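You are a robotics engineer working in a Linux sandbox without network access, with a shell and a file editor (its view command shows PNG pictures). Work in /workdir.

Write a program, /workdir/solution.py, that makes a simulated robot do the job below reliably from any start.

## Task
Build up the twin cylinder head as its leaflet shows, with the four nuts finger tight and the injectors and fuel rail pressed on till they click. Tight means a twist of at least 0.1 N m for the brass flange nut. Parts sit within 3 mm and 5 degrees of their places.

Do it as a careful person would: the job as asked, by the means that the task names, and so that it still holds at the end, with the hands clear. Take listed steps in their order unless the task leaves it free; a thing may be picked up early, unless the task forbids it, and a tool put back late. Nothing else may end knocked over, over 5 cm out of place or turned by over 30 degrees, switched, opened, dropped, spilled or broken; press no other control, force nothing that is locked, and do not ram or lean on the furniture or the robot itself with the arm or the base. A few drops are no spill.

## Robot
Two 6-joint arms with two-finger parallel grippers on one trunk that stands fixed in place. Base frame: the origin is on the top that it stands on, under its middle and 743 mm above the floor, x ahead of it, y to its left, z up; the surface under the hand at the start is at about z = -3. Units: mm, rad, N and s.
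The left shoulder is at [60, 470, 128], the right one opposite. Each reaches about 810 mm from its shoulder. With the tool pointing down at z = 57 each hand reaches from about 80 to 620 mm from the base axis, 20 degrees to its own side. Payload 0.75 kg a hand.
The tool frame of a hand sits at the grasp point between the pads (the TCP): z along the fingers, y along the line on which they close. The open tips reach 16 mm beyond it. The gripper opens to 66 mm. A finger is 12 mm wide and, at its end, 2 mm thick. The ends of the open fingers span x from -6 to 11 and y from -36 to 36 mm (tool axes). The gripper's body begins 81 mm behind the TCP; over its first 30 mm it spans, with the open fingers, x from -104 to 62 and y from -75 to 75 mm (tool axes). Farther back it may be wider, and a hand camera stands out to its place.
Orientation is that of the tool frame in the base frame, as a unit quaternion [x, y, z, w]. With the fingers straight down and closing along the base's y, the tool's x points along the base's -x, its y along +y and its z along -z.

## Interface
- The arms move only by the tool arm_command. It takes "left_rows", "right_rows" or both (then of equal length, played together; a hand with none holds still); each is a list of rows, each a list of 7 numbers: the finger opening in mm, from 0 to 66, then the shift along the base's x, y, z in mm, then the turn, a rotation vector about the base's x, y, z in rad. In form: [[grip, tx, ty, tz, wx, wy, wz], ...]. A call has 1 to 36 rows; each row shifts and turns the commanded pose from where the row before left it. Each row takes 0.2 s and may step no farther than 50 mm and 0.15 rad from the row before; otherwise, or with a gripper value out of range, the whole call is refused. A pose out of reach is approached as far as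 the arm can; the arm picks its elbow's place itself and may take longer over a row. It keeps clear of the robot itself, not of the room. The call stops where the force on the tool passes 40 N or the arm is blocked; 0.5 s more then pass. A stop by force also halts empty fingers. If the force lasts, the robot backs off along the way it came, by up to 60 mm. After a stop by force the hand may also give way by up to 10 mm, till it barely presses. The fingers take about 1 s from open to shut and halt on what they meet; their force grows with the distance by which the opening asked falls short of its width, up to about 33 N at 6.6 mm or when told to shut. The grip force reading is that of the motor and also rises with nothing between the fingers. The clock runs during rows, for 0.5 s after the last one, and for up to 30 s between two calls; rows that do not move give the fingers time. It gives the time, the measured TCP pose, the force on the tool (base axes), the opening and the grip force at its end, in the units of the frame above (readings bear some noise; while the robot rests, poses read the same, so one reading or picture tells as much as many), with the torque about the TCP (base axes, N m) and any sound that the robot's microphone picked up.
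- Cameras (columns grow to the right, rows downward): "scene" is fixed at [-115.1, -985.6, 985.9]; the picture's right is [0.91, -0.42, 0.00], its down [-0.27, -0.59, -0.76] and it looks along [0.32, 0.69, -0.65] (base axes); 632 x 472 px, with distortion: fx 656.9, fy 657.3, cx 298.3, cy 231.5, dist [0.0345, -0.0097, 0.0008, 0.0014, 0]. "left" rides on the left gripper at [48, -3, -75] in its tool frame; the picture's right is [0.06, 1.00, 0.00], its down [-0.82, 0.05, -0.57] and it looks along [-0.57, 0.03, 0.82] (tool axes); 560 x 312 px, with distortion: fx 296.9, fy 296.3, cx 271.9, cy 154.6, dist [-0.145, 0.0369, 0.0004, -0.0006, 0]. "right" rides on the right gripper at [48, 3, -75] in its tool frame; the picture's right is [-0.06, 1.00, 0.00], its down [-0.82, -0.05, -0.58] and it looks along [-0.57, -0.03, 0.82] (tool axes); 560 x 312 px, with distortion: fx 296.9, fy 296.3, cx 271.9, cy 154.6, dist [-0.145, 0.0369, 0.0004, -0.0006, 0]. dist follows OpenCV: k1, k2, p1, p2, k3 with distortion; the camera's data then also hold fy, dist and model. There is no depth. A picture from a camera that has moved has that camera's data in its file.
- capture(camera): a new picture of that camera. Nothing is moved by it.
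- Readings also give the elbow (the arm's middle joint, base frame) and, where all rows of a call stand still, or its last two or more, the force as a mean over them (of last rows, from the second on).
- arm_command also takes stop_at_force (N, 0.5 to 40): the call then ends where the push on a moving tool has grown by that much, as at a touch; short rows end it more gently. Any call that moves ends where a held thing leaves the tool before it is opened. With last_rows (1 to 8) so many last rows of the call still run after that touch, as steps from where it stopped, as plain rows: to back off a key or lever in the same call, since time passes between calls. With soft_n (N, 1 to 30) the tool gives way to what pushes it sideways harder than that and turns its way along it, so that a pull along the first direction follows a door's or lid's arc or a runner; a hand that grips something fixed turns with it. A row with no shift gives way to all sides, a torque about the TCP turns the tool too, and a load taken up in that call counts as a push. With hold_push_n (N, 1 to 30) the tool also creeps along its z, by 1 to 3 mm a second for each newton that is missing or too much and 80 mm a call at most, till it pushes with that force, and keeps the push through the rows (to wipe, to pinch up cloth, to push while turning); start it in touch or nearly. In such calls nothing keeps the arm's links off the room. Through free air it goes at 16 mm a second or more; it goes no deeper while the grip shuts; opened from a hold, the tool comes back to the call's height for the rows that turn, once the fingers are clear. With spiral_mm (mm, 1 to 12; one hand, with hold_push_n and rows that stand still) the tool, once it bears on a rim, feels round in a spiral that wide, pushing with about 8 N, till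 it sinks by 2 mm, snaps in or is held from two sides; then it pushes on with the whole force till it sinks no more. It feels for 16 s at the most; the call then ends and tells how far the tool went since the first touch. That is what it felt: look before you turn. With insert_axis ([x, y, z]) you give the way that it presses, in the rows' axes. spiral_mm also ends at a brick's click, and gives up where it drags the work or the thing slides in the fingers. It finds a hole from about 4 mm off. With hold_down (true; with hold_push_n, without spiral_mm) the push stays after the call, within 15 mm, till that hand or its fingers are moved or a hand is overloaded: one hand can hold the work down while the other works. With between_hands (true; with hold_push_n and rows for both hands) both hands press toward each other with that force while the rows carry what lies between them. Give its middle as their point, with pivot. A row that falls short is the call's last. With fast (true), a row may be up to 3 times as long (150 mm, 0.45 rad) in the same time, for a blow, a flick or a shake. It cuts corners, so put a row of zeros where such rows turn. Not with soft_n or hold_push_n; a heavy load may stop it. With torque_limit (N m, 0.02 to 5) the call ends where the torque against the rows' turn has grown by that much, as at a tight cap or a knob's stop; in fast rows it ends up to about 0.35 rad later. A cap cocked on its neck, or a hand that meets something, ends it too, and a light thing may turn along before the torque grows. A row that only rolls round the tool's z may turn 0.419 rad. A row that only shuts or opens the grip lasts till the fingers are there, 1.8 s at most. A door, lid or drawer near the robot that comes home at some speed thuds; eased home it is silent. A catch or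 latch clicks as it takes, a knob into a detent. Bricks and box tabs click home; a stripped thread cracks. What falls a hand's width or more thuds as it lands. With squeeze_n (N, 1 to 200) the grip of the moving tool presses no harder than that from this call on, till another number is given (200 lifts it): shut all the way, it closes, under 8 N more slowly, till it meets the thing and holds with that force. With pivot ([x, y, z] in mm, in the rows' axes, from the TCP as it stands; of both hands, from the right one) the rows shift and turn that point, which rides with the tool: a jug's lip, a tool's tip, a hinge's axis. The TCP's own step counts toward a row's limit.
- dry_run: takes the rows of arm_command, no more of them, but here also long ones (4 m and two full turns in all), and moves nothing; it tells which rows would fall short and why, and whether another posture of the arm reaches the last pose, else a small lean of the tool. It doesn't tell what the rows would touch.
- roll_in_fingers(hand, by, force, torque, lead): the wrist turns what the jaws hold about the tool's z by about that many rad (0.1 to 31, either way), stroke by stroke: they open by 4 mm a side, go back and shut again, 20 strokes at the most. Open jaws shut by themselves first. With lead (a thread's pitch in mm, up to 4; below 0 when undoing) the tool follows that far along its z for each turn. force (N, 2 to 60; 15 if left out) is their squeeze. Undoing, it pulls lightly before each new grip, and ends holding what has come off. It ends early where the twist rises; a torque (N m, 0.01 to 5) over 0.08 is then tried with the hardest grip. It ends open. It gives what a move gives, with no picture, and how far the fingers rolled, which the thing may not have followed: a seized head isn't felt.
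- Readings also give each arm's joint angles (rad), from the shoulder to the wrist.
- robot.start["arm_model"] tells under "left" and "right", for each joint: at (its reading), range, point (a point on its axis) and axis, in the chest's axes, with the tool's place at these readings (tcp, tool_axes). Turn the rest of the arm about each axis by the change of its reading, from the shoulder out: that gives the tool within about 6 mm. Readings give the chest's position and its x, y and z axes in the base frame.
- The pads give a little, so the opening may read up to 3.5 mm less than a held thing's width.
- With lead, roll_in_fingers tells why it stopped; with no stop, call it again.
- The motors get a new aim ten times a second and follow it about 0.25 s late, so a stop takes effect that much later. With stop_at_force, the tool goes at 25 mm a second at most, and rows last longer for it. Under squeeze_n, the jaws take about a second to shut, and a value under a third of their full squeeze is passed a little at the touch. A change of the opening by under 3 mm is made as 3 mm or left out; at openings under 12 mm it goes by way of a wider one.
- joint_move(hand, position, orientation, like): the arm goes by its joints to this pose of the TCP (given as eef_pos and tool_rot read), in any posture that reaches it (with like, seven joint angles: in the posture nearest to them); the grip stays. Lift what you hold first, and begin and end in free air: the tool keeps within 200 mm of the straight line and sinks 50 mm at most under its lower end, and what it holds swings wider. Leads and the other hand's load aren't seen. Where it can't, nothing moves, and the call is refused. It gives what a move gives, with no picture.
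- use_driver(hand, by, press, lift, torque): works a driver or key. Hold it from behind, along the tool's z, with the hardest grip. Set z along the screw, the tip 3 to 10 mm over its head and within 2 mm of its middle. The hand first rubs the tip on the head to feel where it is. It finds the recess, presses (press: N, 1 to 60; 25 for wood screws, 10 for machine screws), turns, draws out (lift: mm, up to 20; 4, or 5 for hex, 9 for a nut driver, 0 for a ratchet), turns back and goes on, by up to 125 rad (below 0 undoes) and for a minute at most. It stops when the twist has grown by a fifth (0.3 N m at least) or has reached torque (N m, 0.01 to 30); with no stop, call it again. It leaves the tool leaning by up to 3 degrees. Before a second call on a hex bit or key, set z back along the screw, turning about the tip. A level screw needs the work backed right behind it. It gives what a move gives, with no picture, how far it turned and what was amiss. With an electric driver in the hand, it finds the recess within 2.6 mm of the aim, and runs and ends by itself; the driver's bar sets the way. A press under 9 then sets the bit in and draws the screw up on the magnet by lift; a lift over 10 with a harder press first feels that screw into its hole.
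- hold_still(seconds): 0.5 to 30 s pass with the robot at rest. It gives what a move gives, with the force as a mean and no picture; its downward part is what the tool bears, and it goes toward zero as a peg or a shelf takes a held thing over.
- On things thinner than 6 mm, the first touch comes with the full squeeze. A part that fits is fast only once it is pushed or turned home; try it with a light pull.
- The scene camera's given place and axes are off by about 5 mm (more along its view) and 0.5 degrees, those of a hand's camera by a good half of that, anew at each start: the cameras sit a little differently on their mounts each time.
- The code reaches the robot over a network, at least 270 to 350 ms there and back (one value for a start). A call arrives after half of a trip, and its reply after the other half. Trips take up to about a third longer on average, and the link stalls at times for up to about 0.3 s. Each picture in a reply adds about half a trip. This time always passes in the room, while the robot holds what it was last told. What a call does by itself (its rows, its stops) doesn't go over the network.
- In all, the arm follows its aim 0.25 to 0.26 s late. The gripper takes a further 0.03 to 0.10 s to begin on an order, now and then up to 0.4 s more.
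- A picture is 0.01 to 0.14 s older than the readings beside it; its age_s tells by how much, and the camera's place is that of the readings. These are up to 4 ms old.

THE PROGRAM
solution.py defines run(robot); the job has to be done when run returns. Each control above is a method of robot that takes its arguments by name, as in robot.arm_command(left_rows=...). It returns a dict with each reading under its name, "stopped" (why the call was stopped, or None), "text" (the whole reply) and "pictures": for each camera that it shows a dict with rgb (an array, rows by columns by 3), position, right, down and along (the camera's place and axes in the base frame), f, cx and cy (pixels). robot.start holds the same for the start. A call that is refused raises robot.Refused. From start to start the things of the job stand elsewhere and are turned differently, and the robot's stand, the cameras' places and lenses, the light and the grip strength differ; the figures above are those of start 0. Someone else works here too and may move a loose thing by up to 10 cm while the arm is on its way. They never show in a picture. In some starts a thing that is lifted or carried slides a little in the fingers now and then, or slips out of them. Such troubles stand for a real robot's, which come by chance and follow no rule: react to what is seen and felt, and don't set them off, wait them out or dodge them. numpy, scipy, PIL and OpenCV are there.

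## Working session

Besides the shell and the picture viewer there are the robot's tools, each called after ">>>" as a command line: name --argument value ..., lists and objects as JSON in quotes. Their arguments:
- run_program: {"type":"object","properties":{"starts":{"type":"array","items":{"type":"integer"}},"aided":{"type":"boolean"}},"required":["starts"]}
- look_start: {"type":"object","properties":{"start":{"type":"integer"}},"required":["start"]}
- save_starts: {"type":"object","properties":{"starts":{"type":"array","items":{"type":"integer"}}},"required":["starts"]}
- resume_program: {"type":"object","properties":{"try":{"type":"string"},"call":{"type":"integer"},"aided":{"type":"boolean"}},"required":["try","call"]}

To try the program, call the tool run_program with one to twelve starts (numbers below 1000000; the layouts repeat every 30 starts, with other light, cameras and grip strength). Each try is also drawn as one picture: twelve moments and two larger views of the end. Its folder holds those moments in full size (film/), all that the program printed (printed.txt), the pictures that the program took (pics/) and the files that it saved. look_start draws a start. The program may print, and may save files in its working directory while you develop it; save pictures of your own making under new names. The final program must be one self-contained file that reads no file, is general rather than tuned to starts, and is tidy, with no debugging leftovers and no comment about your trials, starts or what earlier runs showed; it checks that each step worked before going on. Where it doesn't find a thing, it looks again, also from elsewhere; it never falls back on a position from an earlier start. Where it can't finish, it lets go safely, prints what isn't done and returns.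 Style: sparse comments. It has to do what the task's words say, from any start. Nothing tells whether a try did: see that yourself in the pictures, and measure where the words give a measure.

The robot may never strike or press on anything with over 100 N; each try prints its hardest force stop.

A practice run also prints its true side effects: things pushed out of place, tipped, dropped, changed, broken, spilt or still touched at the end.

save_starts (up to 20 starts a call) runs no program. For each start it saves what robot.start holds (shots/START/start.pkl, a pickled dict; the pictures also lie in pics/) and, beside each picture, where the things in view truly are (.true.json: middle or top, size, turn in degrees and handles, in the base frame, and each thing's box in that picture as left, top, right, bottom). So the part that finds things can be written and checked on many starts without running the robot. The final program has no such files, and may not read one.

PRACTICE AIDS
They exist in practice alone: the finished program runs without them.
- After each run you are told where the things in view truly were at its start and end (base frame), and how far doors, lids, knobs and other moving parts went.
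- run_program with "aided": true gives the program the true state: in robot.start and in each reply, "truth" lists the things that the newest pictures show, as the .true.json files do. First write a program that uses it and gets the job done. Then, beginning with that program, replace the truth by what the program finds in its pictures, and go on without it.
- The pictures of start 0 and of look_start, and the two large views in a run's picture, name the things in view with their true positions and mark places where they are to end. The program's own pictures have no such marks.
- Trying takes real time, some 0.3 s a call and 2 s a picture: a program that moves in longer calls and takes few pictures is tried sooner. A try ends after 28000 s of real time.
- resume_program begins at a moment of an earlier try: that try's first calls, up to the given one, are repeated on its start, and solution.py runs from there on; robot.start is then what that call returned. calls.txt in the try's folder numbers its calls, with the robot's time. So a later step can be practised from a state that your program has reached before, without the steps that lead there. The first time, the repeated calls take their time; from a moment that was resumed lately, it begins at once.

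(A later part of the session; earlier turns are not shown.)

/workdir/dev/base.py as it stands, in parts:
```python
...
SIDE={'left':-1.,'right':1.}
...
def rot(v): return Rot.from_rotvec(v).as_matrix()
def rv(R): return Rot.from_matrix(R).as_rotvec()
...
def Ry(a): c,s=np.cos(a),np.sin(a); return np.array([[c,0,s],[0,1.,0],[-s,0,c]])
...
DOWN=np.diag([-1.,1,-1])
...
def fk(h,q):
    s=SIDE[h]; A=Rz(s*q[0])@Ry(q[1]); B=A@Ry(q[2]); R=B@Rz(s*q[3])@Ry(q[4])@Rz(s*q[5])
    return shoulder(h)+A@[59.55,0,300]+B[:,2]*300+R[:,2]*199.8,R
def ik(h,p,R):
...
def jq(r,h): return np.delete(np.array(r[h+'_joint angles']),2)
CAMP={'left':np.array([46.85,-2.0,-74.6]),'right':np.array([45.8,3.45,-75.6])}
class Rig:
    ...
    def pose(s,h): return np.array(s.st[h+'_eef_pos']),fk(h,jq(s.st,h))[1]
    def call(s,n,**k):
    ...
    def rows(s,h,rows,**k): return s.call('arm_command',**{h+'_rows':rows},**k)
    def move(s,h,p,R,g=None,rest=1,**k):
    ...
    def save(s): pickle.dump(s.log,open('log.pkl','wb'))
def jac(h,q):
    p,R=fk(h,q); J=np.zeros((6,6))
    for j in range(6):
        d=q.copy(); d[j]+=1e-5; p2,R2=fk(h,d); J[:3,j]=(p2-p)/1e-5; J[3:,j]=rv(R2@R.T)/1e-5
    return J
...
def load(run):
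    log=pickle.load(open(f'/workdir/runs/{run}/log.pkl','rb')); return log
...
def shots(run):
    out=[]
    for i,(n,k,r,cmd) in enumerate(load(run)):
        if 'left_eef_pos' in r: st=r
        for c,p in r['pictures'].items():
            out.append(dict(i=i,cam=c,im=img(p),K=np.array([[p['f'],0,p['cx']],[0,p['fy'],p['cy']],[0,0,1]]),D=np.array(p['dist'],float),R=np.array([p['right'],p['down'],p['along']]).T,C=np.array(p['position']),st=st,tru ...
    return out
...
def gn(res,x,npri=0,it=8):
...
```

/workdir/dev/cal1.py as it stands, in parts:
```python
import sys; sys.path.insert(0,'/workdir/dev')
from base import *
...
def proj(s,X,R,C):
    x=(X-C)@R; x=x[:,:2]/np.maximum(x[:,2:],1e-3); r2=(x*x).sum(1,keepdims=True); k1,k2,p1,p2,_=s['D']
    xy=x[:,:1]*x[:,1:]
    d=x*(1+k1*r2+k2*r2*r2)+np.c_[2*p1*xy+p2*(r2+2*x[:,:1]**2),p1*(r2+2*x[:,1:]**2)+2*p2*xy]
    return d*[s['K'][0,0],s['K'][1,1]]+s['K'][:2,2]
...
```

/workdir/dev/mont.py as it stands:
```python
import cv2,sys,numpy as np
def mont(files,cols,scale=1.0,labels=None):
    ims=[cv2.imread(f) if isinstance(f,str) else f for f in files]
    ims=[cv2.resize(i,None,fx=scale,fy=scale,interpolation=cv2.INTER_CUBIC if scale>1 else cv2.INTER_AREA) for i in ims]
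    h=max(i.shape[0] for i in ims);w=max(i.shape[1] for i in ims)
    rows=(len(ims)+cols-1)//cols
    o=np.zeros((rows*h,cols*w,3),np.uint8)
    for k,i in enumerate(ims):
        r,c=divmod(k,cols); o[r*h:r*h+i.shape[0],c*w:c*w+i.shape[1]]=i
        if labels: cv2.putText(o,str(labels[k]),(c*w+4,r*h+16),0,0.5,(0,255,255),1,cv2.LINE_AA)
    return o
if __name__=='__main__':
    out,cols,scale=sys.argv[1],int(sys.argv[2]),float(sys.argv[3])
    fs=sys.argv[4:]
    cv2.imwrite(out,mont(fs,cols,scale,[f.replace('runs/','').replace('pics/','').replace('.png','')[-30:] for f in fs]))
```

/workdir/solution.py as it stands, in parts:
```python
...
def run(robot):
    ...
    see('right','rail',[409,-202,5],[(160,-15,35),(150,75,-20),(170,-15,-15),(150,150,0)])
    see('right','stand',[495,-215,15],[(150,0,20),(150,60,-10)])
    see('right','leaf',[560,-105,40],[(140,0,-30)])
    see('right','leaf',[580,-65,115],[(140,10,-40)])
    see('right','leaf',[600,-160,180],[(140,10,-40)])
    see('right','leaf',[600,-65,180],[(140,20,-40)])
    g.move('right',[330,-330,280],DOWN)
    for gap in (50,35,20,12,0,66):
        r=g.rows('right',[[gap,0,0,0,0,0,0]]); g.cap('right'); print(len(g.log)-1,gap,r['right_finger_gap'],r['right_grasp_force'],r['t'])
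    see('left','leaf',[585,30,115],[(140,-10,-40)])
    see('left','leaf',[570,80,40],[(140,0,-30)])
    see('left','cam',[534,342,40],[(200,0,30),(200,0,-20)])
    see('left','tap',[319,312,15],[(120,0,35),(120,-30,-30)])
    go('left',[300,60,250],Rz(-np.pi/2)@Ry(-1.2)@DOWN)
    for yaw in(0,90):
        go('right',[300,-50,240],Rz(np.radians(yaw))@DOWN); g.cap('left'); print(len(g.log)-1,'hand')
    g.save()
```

View /workdir/v/a.jpg

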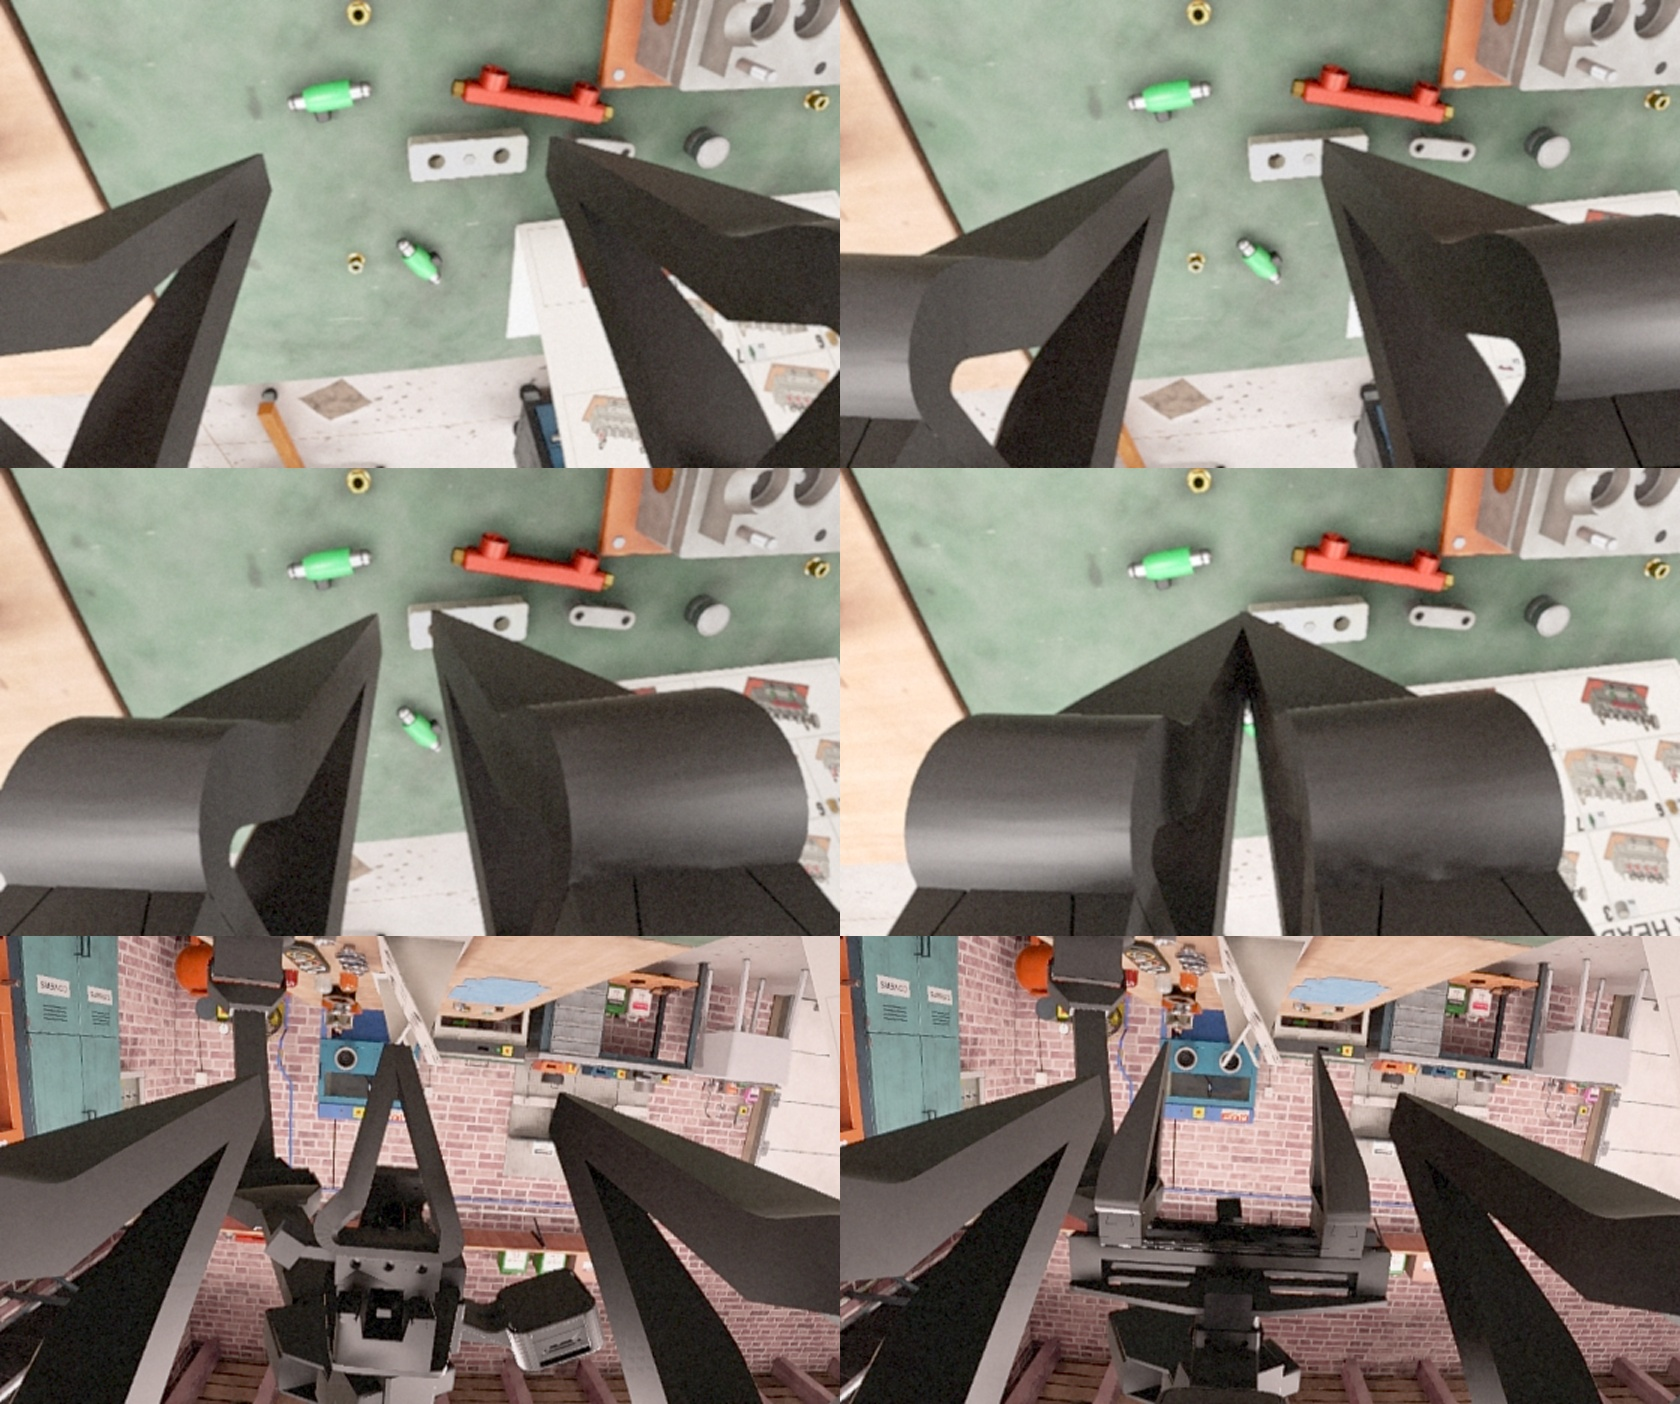

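```bash
cd /workdir; cat > /tmp/k.py <<'E'
import sys; sys.path.insert(0,'/workdir/dev')
from cal1 import *
from mont import mont
S={s['i']:s for s in shots('007_start12')}
OFF={'left':np.radians([-2.65,-0.03,-0.01,2.88,2.66,0.52]),'right':np.radians([-0.08,0.3,-0.24,2.96,-3.33,1.51])}
RC={'left':rot([-0.4906,-0.4621,1.4575]),'right':rot([-0.4692,-0.4983,1.5747])}
out=[]
for i,ax in((95,0),(97,1)):
    s=S[i]; pl,Rl=fk('left',jq(s['st'],'left')+OFF['left']); pr,Rr=fk('right',jq(s['st'],'right')+OFF['right'])
    C=pl+Rl@(CAMP['left']+[1.06,-1.18,1.29]);R=Rl@rot(np.radians([-.36,.06,0]))@RC['left']
    a,z=np.meshgrid(np.arange(-120,100,.25),np.arange(-190,30,.25)); X=np.zeros(a.shape+(3,));X[...,ax]=a;X[...,2]=z
    uv=proj(s,X.reshape(-1,3)@Rr.T+pr,R,C).reshape(a.shape+(2,)).astype(np.float32)
    im=cv2.remap((255*(s['im']/255.)**.6).astype(np.uint8),uv[...,0],uv[...,1],cv2.INTER_CUBIC)
    print('cam in tool',Rr.T@(C-pr))
    for v in range(-120,100,20): cv2.line(im,((v+120)*4,0),((v+120)*4,880),(0,255,0),1); cv2.putText(im,str(v),((v+120)*4,870),0,.5,(255,0,0),2)
    for v in range(-180,30,20): cv2.line(im,(0,(v+190)*4),(880,(v+190)*4),(0,255,0),1); cv2.putText(im,str(v),(0,(v+190)*4),0,.5,(255,0,0),2)
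    out.append(im)
cv2.imwrite('v/a.jpg',np.hstack(out))
# finger corners from edge lines
def edge(s,a,b):
    g=cv2.GaussianBlur(s['im'].astype(np.float32).max(2),(0,0),.6); a=np.array(a,float);b=np.array(b,float)
    for it in range(2):
        d=(b-a)/np.linalg.norm(b-a);n=np.array([-d[1],d[0]]);t=np.linspace(0,1,25)[:,None];k=np.linspace(-4,4,41)
        P=((a+(b-a)*t)[:,None]+k[:,None]*n).astype(np.float32); v=cv2.remap(g,P[...,0],P[...,1],1)
        w=np.abs(np.gradient(v,axis=1))**4; o=(w*k).sum(1)/w.sum(1); E=a+(b-a)*t+o[:,None]*n
        c=np.polyfit(t[:,0],o,1); a,b=a+c[1]*n,b+(c[0]+c[1])*n
    U=cv2.undistortPoints(E[:,None],s['K'],s['D'])[:,0]; l=cv2.fitLine((U*300).astype(np.float32),cv2.DIST_L1,0,.01,.01).ravel()
    return np.cross([l[2]/300,l[3]/300,1],[l[0],l[1],0])
pts={75:([(174,102),(180.5,126),(130,290),(60,144)],[(367,91),(365,116),(440,290),(470,122)]),67:([(218,99),(222,124),(188,290),(110,152)],[(322,93),(321,118),(372,290),(430,132)]),71:([(251,97),(254,121),(232,290),(150,148)],[(289,94),(289,120),(322,290),(390,135)])}
for f in(0,1):
    A=[];B=[];L=[];gaps=[]
    for i,pp in pts.items():
        s=S[i];p=np.array(pp[f],float); m=lambda a,b,t:p[a]+(p[b]-p[a])*t
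        tip=edge(s,m(0,1,.2),m(0,1,.8)); inner=edge(s,m(1,2,.05),m(1,2,.7)); outer=edge(s,m(0,3,.1),m(0,3,.9))
        a=np.cross(tip,outer);b=np.cross(tip,inner);A.append(a/a[2]);B.append(b/b[2]);L.append(inner/np.linalg.norm(inner));gaps.append(s['st']['right_finger_gap'])
    for nm,V in(('near',A),('far',B)):
        def res(x):
            X=(x+np.outer(gaps,[0,f-.5,0])-CAMP['right']-[2.9,.3,-.5])@(rot([.0032,.0029,0])@RC['right'])
            return ((X[:,:2]/X[:,2:]-np.array(V)[:,:2])*297).ravel()
        r=gn(res,[0,0,16]); print(f,nm,r.x,r.fun)
    d=RC['right']@np.linalg.svd(np.array(L))[2][2]; print('inner dir',d/d[2])
E
python3 /tmp/k.py
```

```text
cam in tool [  1.181 202.986  11.707]
cam in tool [-200.941    0.09     9.273]
0 near [ 8.33   0.005 17.701] [ 0.043 -0.53  -0.151  0.2    0.108  0.299]
0 far [-1.928  0.065 17.103] [ 0.075 -0.229 -0.2    0.029  0.123  0.197]
inner dir [0.366 0.108 1.   ]
1 near [ 8.432  0.271 18.027] [-0.023  0.325  0.082 -0.216 -0.06  -0.106]
1 far [-1.369 -0.333 16.093] [ 0.082 -1.131 -0.286  0.329  0.201  6.785]
inner dir [ 0.297 -0.086  1.   ]
```

View /workdir/v/a.jpg

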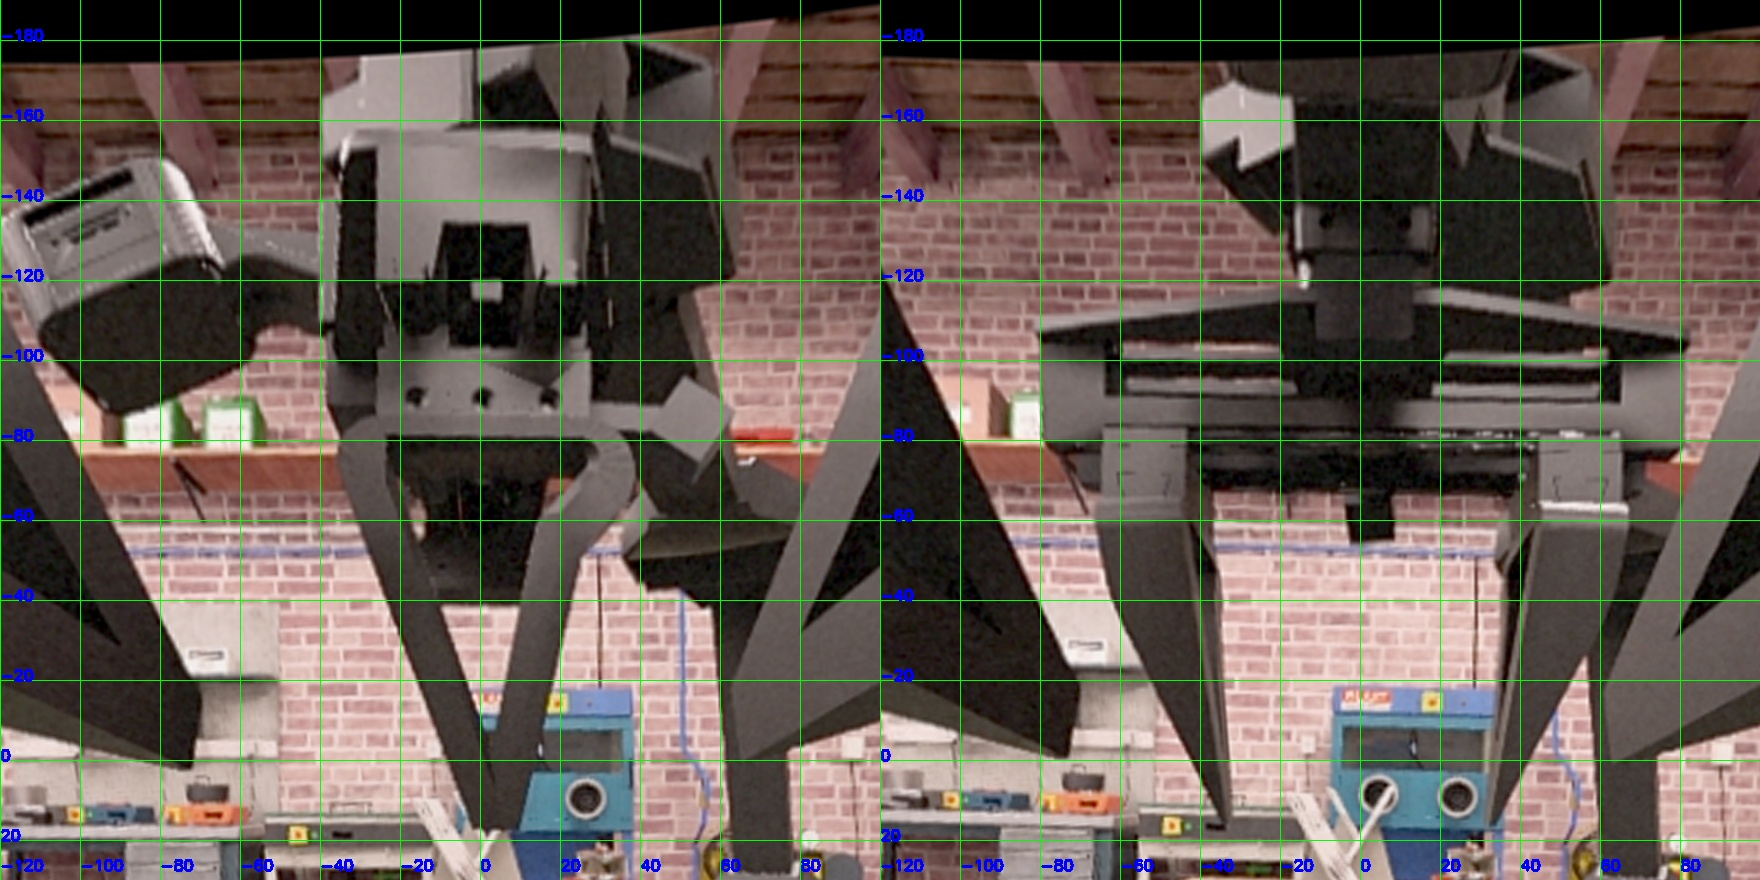

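```bash
cd /workdir
cat > solution.py <<'E'
import sys; sys.path.insert(0,'/workdir/dev')
from base import *
np.set_printoptions(precision=1)
def run(robot):
    g=Rig(robot)
    def Q(h): return ik(h,*g.pose(h))
    def jmove(dq,n,rest=0):
        k={}
        for h in SIDE:
            q0=ik(h,*g.cmd[h]); P=[fk(h,q0+dq*i/n) for i in range(n+1)]
            k[h+'_rows']=[[66,*(b[0]-a[0]),*rv(b[1]@a[1].T)] for a,b in zip(P,P[1:])]+[[66,0,0,0,0,0,0]]*rest
        q={h:Q(h) for h in SIDE}; g.call('arm_command',**k)
        return {h:Q(h)-q[h] for h in SIDE}
    for (x,y,z,pt) in((250,330,170,0),(330,250,170,0),(400,130,190,0),(460,130,180,0),(400,200,180,-.8)):
        for h in SIDE: g.move(h,[x,-y*SIDE[h],z],Ry(pt)@DOWN)
        d=np.array([.03,.07,-.05,.04,.04,.04])
        jmove(-d*.9,3)
        print('pose',x,y,z,pt)
        for sg,n,rest in((1,3,0),(-1,3,0),(1,1,0),(-1,1,4)):
            m=jmove(sg*d,n,rest); print('  ',sg,n,rest,*[(sg*d-m[h])/2*np.sign(sg*d)*1000 for h in SIDE])
        m=jmove(d,2); m=jmove(d*0,1,4); print('   creep',*[m[h]*np.sign(d)*1000 for h in SIDE])
        if y==250:
          for i in range(4): m=jmove(np.sign(d)*.001,1); print('   1mrad',*[m[h]*np.sign(d)*1000 for h in SIDE])
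    g.move('left',[330,330,250],DOWN)
    for P in([270,-460],[130,-30]):
        g.move('right',[*P,150],DOWN,0); g.move('right',[*P,40],DOWN,0)
        for i in range(12):
            r=g.rows('right',[[0,0,0,-5,0,0,0]]+[[0]*7]*2)
            if i>1: print(g.cmd['right'][0][2].round(1),r['right_eef_pos'],r['right_mean force'],r['right_moment'],(ik('right',*g.cmd['right'])-Q('right'))*1000)
            if r['right_mean force'][2]>24: break
        print(jac('right',Q('right'))[:3])
        g.move('right',[*P,150],DOWN,0)
    g.save()
E
python3 - <<'E'
import sys; sys.path.insert(0,'/workdir/dev')
from base import *
for h in SIDE:
    A=[]
    for s in range(30):
        d=pickle.load(open(f'shots/{s}/start.pkl','rb')); m=d['arm_model'][h]; p=d['pictures'][h]
        B=np.array(d['chest axes']).T
        R=B@np.array(m['tool_axes']).T; 
        A.append(np.r_[R.T@(p['position']-d[h+'_eef_pos']),1000*rv(R.T@np.array([p['right'],p['down'],p['along']]).T),d['chest position']])
    print(np.mean(A,0),np.std(A,0))
E
```

```text
[  46.93    -2.001  -74.676 -490.052 -461.518 1459.185    0.013    0.05   128.023] [0.152 0.138 0.136 0.784 0.701 0.996 0.12  0.128 0.084]
[  45.788    3.404  -75.554 -468.959 -497.862 1574.044    0.013    0.05   128.023] [0.345 0.114 0.302 0.717 0.77  1.01  0.12  0.128 0.084]
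```

>>> run_program --starts '[12,72]'

```text
start 12: the program ran to its end; ended at 133 s after 77 calls; force stops 1, the hardest at 52 N; side effects: none; picture: runs/008_start12/film.png
truly, at the start (base frame, mm): shimmed tappet middle [319.0, 312.0, 8.0], turned -44.0 degrees; shimmed tappet middle [246.0, 346.0, 8.0], turned 11.0 degrees; shimmed tappet middle [476.0, -27.0, 8.0], turned 12.0 degrees; shimmed tappet middle [131.0, 144.0, 8.0], turned -149.0 degrees; camshaft middle [534.0, 342.0, 18.0], turned -87.0 degrees; cam bearing cap middle [258.0, -281.0, 4.0], turned 126.0 degrees; cam bearing cap middle [465.0, -139.0, 4.0], turned 168.0 degrees; brass flange nut middle [442.0, 93.0, 1.0], turned -28.0 degrees; brass flange nut middle [569.0, -381.0, 1.0], turned -136.0 degrees; brass flange nut middle [173.0, 23.0, 1.0], turned 61.0 degrees; brass flange nut middle [331.0, -339.0, 1.0], turned 148.0 degrees; port injector middle [571.0, -312.0, 4.0], turned 120.0 degrees; port injector middle [394.0, -371.0, 4.0], turned 3.0 degrees; fuel rail middle [409.0, -202.0, 5.0], turned 75.0 degrees; cylinder head leaflet middle [638.0, -17.0, 117.0], turned -93.0 degrees; long lead boot middle [293.0, 478.0, 4.0], turned -2.0 degrees
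truly, at the end (base frame, mm): shimmed tappet middle [319.0, 312.0, 8.0], turned -44.0 degrees; shimmed tappet middle [246.0, 346.0, 8.0], turned 11.0 degrees; shimmed tappet middle [476.0, -27.0, 8.0], turned 12.0 degrees; shimmed tappet middle [131.0, 144.0, 8.0], turned -149.0 degrees; camshaft middle [534.0, 342.0, 18.0], turned -87.0 degrees; cam bearing cap middle [258.0, -281.0, 4.0], turned 126.0 degrees; cam bearing cap middle [465.0, -139.0, 4.0], turned 168.0 degrees; brass flange nut middle [442.0, 93.0, 1.0], turned -28.0 degrees; brass flange nut middle [569.0, -381.0, 1.0], turned -136.0 degrees; brass flange nut middle [173.0, 23.0, 1.0], turned 61.0 degrees; brass flange nut middle [331.0, -339.0, 1.0], turned 148.0 degrees; port injector middle [571.0, -312.0, 4.0], turned 120.0 degrees; port injector middle [394.0, -371.0, 4.0], turned 3.0 degrees; fuel rail middle [409.0, -202.0, 5.0], turned 75.0 degrees; long lead boot middle [293.0, 478.0, 4.0], turned -2.0 degrees; long lead boot middle [335.0, 484.0, 4.0], turned -2.0 degrees
row 3 (right hand)': 'the force on the tool passed its limit at 52 N (the readings are from after the stop); the commanded pose is now the measured one'}
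-5.0 [269.1, -459.3, 10.6] [-12.22, -2.1, 39.52] [0.07, -0.12, -0.04] [ 13.8  74.3   0.4 -27.9 -52.2  25.7]
[[ -10.7 -117.2 -422.9   -1.7 -199.7    0. ]
 [ 209.1   -4.   -14.3  129.9   -2.5    0. ]
 [   0.  -209.3 -204.8    2.4   -4.5    0. ]]
62 arm_command {'stops so far': '1, the hardest at 52 N'}
63 arm_command {'stops so far': '1, the hardest at 52 N'}
64 arm_command {'stops so far': '1, the hardest at 52 N'}
65 arm_command {'stops so far': '1, the hardest at 52 N'}
66 arm_command {'stops so far': '1, the hardest at 52 N'}
67 arm_command {'stops so far': '1, the hardest at 52 N'}
25.0 [132.0, -31.0, 41.0] [0.27, 0.79, 1.8] [-0.08, 0.07, -0.03] [ -4.7  35.5   0.7  24.  -21.6 -18.8]
68 arm_command {'stops so far': '1, the hardest at 52 N'}
20.0 [132.0, -31.5, 36.9] [0.36, 1.0, 2.05] [-0.17, 0.04, 0.0] [ -4.5  38.8  -1.5  24.  -22.8 -20.5]
69 arm_command {'stops so far': '1, the hardest at 52 N'}
15.0 [131.5, -31.3, 31.5] [0.35, 0.76, 1.51] [-0.16, 0.07, 0.01] [ -5.6  38.4  -2.3  24.  -21.5 -21.6]
70 arm_command {'stops so far': '1, the hardest at 52 N'}
10.0 [131.9, -29.8, 25.2] [0.5, 0.62, 1.86] [-0.15, 0.09, -0.01] [ -5.1  31.3   4.8  24.  -23.5 -21.1]
71 arm_command {'stops so far': '1, the hardest at 52 N'}
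5.0 [131.7, -30.2, 20.0] [0.18, 0.59, 2.11] [-0.14, 0.02, -0.03] [ -5.4  32.7   1.7  24.  -21.7 -21.3]
72 arm_command {'stops so far': '1, the hardest at 52 N'}
0.0 [131.7, -29.8, 15.6] [0.02, 0.19, 1.8] [-0.16, 0.03, -0.04] [ -5.4  32.5   4.3  24.  -25.2 -21.4]
73 arm_command {'stops so far': '1, the hardest at 52 N'}
-5.0 [131.7, -29.4, 11.2] [-0.11, 0.99, 3.51] [-0.16, 0.03, 0.0] [ -5.5  33.5   5.   24.  -25.9 -21.5]
74 arm_command {'stops so far': '1, the hardest at 52 N'}
-10.0 [131.7, -29.1, 11.1] [-0.83, -2.46, 18.22] [-0.24, 0.08, 0.01] [ -5.6  44.5   5.   24.  -31.9 -21.6]
75 arm_command {'stops so far': '1, the hardest at 52 N'}
-15.0 [131.5, -28.7, 11.1] [-1.02, -7.39, 23.65] [-0.34, 0.07, 0.02] [ -6.1  55.7   5.2  24.  -38.2 -22.1]
76 arm_command {'stops so far': '1, the hardest at 52 N'}
-20.0 [131.5, -28.5, 11.1] [-2.58, -11.49, 30.84] [-0.4, 0.1, 0.03] [ -6.1  67.4   4.2  24.  -44.1 -22.1]
[[-441.5  -17.6  -54.2 -164.8  -27.5    0. ]
 [  71.5 -115.5 -354.5   23.  -197.8    0. ]
 [   0.  -447.2 -260.    -3.4   -5.5    0. ]]
77 arm_command {'stops so far': '1, the hardest at 52 N'}

start 72: the program ran to its end; ended at 133 s after 76 calls; force stops 1, the hardest at 52 N; side effects: none; picture: runs/008_start72/film.png
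truly, at the start (base frame, mm): shimmed tappet middle [319.0, 312.0, 8.0], turned -44.0 degrees; shimmed tappet middle [246.0, 346.0, 8.0], turned 11.0 degrees; shimmed tappet middle [476.0, -27.0, 8.0], turned 12.0 degrees; shimmed tappet middle [131.0, 144.0, 8.0], turned -149.0 degrees; camshaft middle [534.0, 342.0, 18.0], turned -87.0 degrees; cam bearing cap middle [258.0, -281.0, 4.0], turned 126.0 degrees; cam bearing cap middle [465.0, -139.0, 4.0], turned 168.0 degrees; brass flange nut middle [442.0, 93.0, 1.0], turned -28.0 degrees; brass flange nut middle [569.0, -381.0, 1.0], turned -136.0 degrees; brass flange nut middle [173.0, 23.0, 1.0], turned 61.0 degrees; brass flange nut middle [331.0, -339.0, 1.0], turned 148.0 degrees; port injector middle [571.0, -312.0, 4.0], turned 120.0 degrees; port injector middle [394.0, -371.0, 4.0], turned 3.0 degrees; fuel rail middle [409.0, -202.0, 5.0], turned 75.0 degrees; cylinder head leaflet middle [638.0, -17.0, 117.0], turned -93.0 degrees
truly, at the end (base frame, mm): shimmed tappet middle [319.0, 312.0, 8.0], turned -44.0 degrees; shimmed tappet middle [476.0, -27.0, 8.0], turned 12.0 degrees; shimmed tappet middle [131.0, 144.0, 8.0], turned -149.0 degrees; camshaft middle [534.0, 342.0, 18.0], turned -87.0 degrees; cam bearing cap middle [258.0, -281.0, 4.0], turned 126.0 degrees; cam bearing cap middle [465.0, -139.0, 4.0], turned 168.0 degrees; brass flange nut middle [442.0, 93.0, 1.0], turned -28.0 degrees; brass flange nut middle [569.0, -381.0, 1.0], turned -136.0 degrees; brass flange nut middle [173.0, 23.0, 1.0], turned 61.0 degrees; brass flange nut middle [331.0, -339.0, 1.0], turned 148.0 degrees; port injector middle [571.0, -312.0, 4.0], turned 120.0 degrees; port injector middle [394.0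, -371.0, 4.0], turned 3.0 degrees; fuel rail middle [409.0, -202.0, 5.0], turned 75.0 degrees; long lead boot middle [293.0, 478.0, 4.0], turned -2.0 degrees; long lead boot middle [335.0, 484.0, 4.0], turned -2.0 degrees; long lead boot middle [251.0, 487.0, 4.0], turned -2.0 degrees
ssed its limit at 52 N (the readings are from after the stop); the commanded pose is now the measured one', 'stops so far': '1, the hardest at 52 N', 'stopped in row 3 (right hand)': 'the force on the tool passed its limit at 52 N (the readings are from after the stop); the commanded pose is now the measured one'}
-5.0 [269.1, -459.6, 10.4] [-10.74, -1.01, 40.04] [0.04, -0.06, -0.02] [ 12.1  73.6   0.2 -23.  -51.2  28.1]
[[ -10.4 -117.4 -423.1   -2.4 -199.7    0. ]
 [ 209.1   -4.2  -15.   129.8   -3.6    0. ]
 [   0.  -209.3 -204.6    2.    -4.5    0. ]]
62 arm_command {'stops so far': '1, the hardest at 52 N'}
63 arm_command {'stops so far': '1, the hardest at 52 N'}
64 arm_command {'stops so far': '1, the hardest at 52 N'}
65 arm_command {'stops so far': '1, the hardest at 52 N'}
66 arm_command {'stops so far': '1, the hardest at 52 N'}
67 arm_command {'stops so far': '1, the hardest at 52 N'}
25.0 [130.0, -30.7, 40.6] [0.19, 0.73, 2.04] [-0.15, 0.1, -0.01] [-10.1  31.5   5.9  26.  -28.7 -24. ]
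68 arm_command {'stops so far': '1, the hardest at 52 N'}
20.0 [129.9, -30.6, 35.9] [0.06, 0.76, 2.36] [-0.13, 0.07, 0.01] [-10.2  34.6   1.9  26.  -23.8 -24.3]
69 arm_command {'stops so far': '1, the hardest at 52 N'}
15.0 [130.0, -30.8, 31.1] [-0.12, 0.38, 2.14] [-0.14, 0.07, -0.05] [ -9.9  34.8   2.3  26.  -26.4 -23.8]
70 arm_command {'stops so far': '1, the hardest at 52 N'}
10.0 [129.9, -30.7, 26.2] [0.06, 0.98, 2.23] [-0.18, 0.04, -0.01] [-10.8  35.8   0.9  28.  -25.1 -24.8]
71 arm_command {'stops so far': '1, the hardest at 52 N'}
5.0 [129.9, -31.0, 21.1] [-0.07, 0.7, 2.0] [-0.14, 0.02, 0.0] [-10.7  35.9   0.4  28.  -26.7 -24.6]
72 arm_command {'stops so far': '1, the hardest at 52 N'}
0.0 [129.9, -30.0, 15.8] [-0.27, 0.81, 2.07] [-0.17, 0.05, -0.02] [-10.9  33.1   4.1  28.  -27.5 -26.9]
73 arm_command {'stops so far': '1, the hardest at 52 N'}
-5.0 [129.8, -30.8, 11.3] [-1.32, 0.16, 4.18] [-0.2, 0.0, 0.05] [-10.8  36.7  -0.3  28.  -26.8 -26.7]
74 arm_command {'stops so far': '1, the hardest at 52 N'}
-10.0 [129.8, -30.4, 11.2] [-1.93, -3.36, 18.33] [-0.3, 0.08, 0.01] [-10.9  46.9   1.2  28.  -34.5 -26.9]
75 arm_command {'stops so far': '1, the hardest at 52 N'}
-15.0 [129.5, -29.8, 11.0] [-2.08, -7.85, 24.1] [-0.29, 0.11, 0.03] [-11.7  57.2   2.1  28.  -40.7 -27.7]
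[[-440.2  -17.   -52.2 -166.   -26.1    0. ]
 [  69.5 -115.7 -354.8   21.9 -198.1    0. ]
 [   0.  -445.6 -258.2   -4.    -3.7    0. ]]
76 arm_command {'stops so far': '1, the hardest at 52 N'}
```

```bash
cd /workdir; grep -v "stops so far': '1, the hardest at 52 N'}" runs/008_start12/printed.txt | cut -c1-260 | head -44; grep -A2 pose runs/008_start72/printed.txt
```

```text
pose 250 330 170 0
   1 3 0 [ 2.1 15.   8.   4.5  3.5  1.1] [ 2.7 15.3 10.9  6.   7.6  2.7]
   -1 3 0 [ 1.2 14.5  8.9  5.5  4.5  1.2] [ 0.8 14.   9.1  7.   5.6 -0.2]
   1 1 0 [ 3.9 17.1 10.3  3.5  5.7  3.8] [ 0.9 16.8 10.3  6.5  5.4 -0.1]
   -1 1 4 [ 3.3 15.5  7.6  3.5  3.6  3.2] [ 2.1 16.4 10.3  5.5  6.4  0.1]
   creep [-0.2 -0.9 -0.3  3.   0.5 -0.2] [-0.7  0.2 -0.2  2.  -0.4 -0.7]
pose 330 250 170 0
   1 3 0 [ 1.6 18.1  7.9  2.5  5.4  0.1] [ 3.6 18.9 10.7  3.5  8.3  4.5]
   -1 3 0 [ 1.9 18.2  7.6  2.5  4.9  1.9] [ 4.  17.7  9.   3.5  4.9  5. ]
   1 1 0 [ 3.1 18.2  9.2  4.5  5.6  3.1] [ 3.7 17.4  7.9  4.5  5.5  3.7]
   -1 1 4 [ 2.3 20.7 13.5  6.5  8.3  2.3] [ 4.1 17.4  7.4  3.5  4.5  4.6]
   creep [ 1.1  2.   3.8 -0.   3.7  3.1] [-0.   0.4  0.1  2.  -1.3  2. ]
   1mrad [ 0.  0. -0.  0.  0.  0.] [ 0.  0. -0.  0.  0.  0.]
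   1mrad [ 2.3 -0.  -0.   0.   0.   1.3] [3.1 1.7 1.6 0.  2.  3.1]
   1mrad [ 0.  0. -0.  0.  0.  0.] [ 3.9  1.7  1.3 -0.   1.6  3.9]
   1mrad [1.8 0.  0.  0.  0.  1.8] [ 0.4 -0.  -0.   0.   0.  -1.6]
pose 400 130 190 0
   1 3 0 [ 4.2 23.  10.8  1.5  6.8  4.3] [ 3.  22.4  8.5  2.   5.1  3. ]
   -1 3 0 [ 3.5 26.2 16.   1.5  9.3  3.5] [ 3.9 23.9 13.6  2.  10.2  2.9]
   1 1 0 [ 0.9 22.8  9.6  4.   5.3 -0.1] [ 3.2 24.9 14.9  3.5 10.5  3.7]
   -1 1 4 [ 0.6 22.4  9.8  5.   3.4  1.5] [ 1.1 23.2 12.7  5.  11.   2.1]
   creep [-0.1  0.9  1.4  2.   0.5  1.9] [ 0.2 -1.4 -2.9  2.  -3.5  0.2]
pose 460 130 180 0
   1 3 0 [ 2.7 24.   9.8  2.5  5.7  6.2] [ 4.6 23.2  8.9  2.5  6.3  5.1]
   -1 3 0 [ 4.3 21.1  3.3  2.5  0.7  7.7] [ 3.7 24.3 10.2  2.5  6.4  5.2]
   1 1 0 [ 3.  24.9 10.2  3.5  4.4  5. ] [ 3.4 24.5 12.5  4.   7.5  7.4]
   -1 1 4 [ 2.6 24.3 10.6  5.5  5.3  4.6] [ 3.1 25.5 12.3  4.   7.8  5.1]
   creep [ 0.2  1.7  1.6 -0.  -0.1  1.2] [0.2 2.5 4.1 0.  4.6 0.3]
pose 400 200 180 -0.8
   1 3 0 [ 2.2 19.4 11.   8.6  5.7 -0.5] [ 3.3 17.4  8.1  5.1  4.1  6.7]
   -1 3 0 [ 2.  17.9  8.5  6.3  2.3  0.3] [ 2.7 19.2 12.1 10.1  5.4 -0.1]
   1 1 0 [ 3.  15.9  6.   5.6  3.2  2.1] [ 2.5 19.7 11.8 10.3  5.4 -2.5]
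   -1 1 4 [ 3.8 17.8  8.4  3.3  6.2  4.7] [ 2.3 19.7 11.3  6.4  6.2  0.8]
   creep [ 0.4  0.6  0.4 -0.2  0.1  2.5] [ 0.1  0.6  0.6  2.7 -0.2  2.1]
25.0 [268.0, -460.4, 34.1] [0.4, -0.02, 2.27] [-0.03, 0.16, 0.0] [ 13.5  44.1  -0.5 -17.  -31.   20.5]
20.0 [268.9, -460.4, 29.3] [0.22, -0.16, 2.7] [-0.04, 0.13, 0.0] [ 13.4  41.7   2.7 -17.  -32.8  22.4]
15.0 [268.6, -460.0, 23.8] [0.52, -0.81, 2.69] [-0.07, 0.14, 0.05] [ 12.5  42.4  -0.4 -19.  -29.5  23.5]
10.0 [269.2, -459.9, 19.5] [0.4, -0.48, 2.49] [-0.03, 0.2, 0.03] [ 11.8  42.8   2.6 -19.  -33.8  22.8]
5.0 [269.2, -460.1, 13.7] [0.35, -0.23, 2.95] [0.0, 0.13, 0.04] [ 12.4  40.2   1.4 -19.  -31.   24.4]
0.0 [269.8, -459.9, 10.3] [-2.61, -0.96, 13.92] [-0.02, 0.32, 0.03] [ 12.6  46.6   2.8 -21.  -35.7  24.6]
61 arm_command {'stopped': 'stopped in row 3 (right hand): the force on the tool passed its limit at 52 N (the readings are from after the stop); the commanded pose is now the measured one', 'stops so far': '1, the hardest at 52 N', 'stopped in row 3 (right ha
-5.0 [269.1, -459.3, 10.6] [-12.22, -2.1, 39.52] [0.07, -0.12, -0.04] [ 13.8  74.3   0.4 -27.9 -52.2  25.7]
[[ -10.7 -117.2 -422.9   -1.7 -199.7    0. ]
 [ 209.1   -4.   -14.3  129.9   -2.5    0. ]
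pose 250 330 170 0
   1 3 0 [ 1.9 13.7  7.3  5.   2.5  0.9] [ 3.  12.3  7.6  3.5  4.3  1.4]
   -1 3 0 [ 2.  13.   7.9  5.   3.4  1. ] [ 1.6 14.6 10.2  4.5  6.6  2.1]
--
pose 330 250 170 0
   1 3 0 [ 0.1 17.7  9.6  7.   5.4  0.1] [ 1.4 18.4 10.5  7.   7.6  0.4]
   -1 3 0 [ 1.7 17.7  8.2  4.5  3.5  2.7] [ 2.6 18.7  9.7  6.   6.5  2.1]
--
pose 400 130 190 0
   1 3 0 [ 1.  23.1 11.4  6.   6.9  0.5] [ 3.7 21.6  8.5  3.5  2.9  3.2]
   -1 3 0 [ 1.  23.8 12.8  5.   7.4  0.5] [ 3.6 20.7  7.8  3.   3.6  3. ]
--
pose 460 130 180 0
   1 3 0 [ 1.6 24.5 10.6  3.5  4.6  3.7] [ 2.1 26.  14.   4.5  9.5  1.1]
   -1 3 0 [ 0.6 27.3 15.3  5.5  8.1  2.1] [ 2.5 26.9 15.7  3.5  9.8  4. ]
--
pose 400 200 180 -0.8
   1 3 0 [ 1.1 16.3  8.7  8.7  0.7  0.6] [ 0.8 16.7  8.7  7.6  3.4 -1.2]
   -1 3 0 [ 1.8 15.7  6.7  5.7  0.9  2.1] [ 2.6 18.7  9.8  5.6  4.6  2.4]
--
61 arm_command {'stopped': 'stopped in row 3 (right hand): the force on the tool passed its limit at 52 N (the readings are from after the stop); the commanded pose is now the measured one', 'stops so far': '1, the hardest at 52 N', 'stopped in row 3 (right hand)': 'the force on the tool passed its limit at 52 N (the readings are from after the stop); the commanded pose is now the measured one'}
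-5.0 [269.1, -459.6, 10.4] [-10.74, -1.01, 40.04] [0.04, -0.06, -0.02] [ 12.1  73.6   0.2 -23.  -51.2  28.1]
[[ -10.4 -117.4 -423.1   -2.4 -199.7    0. ]
```

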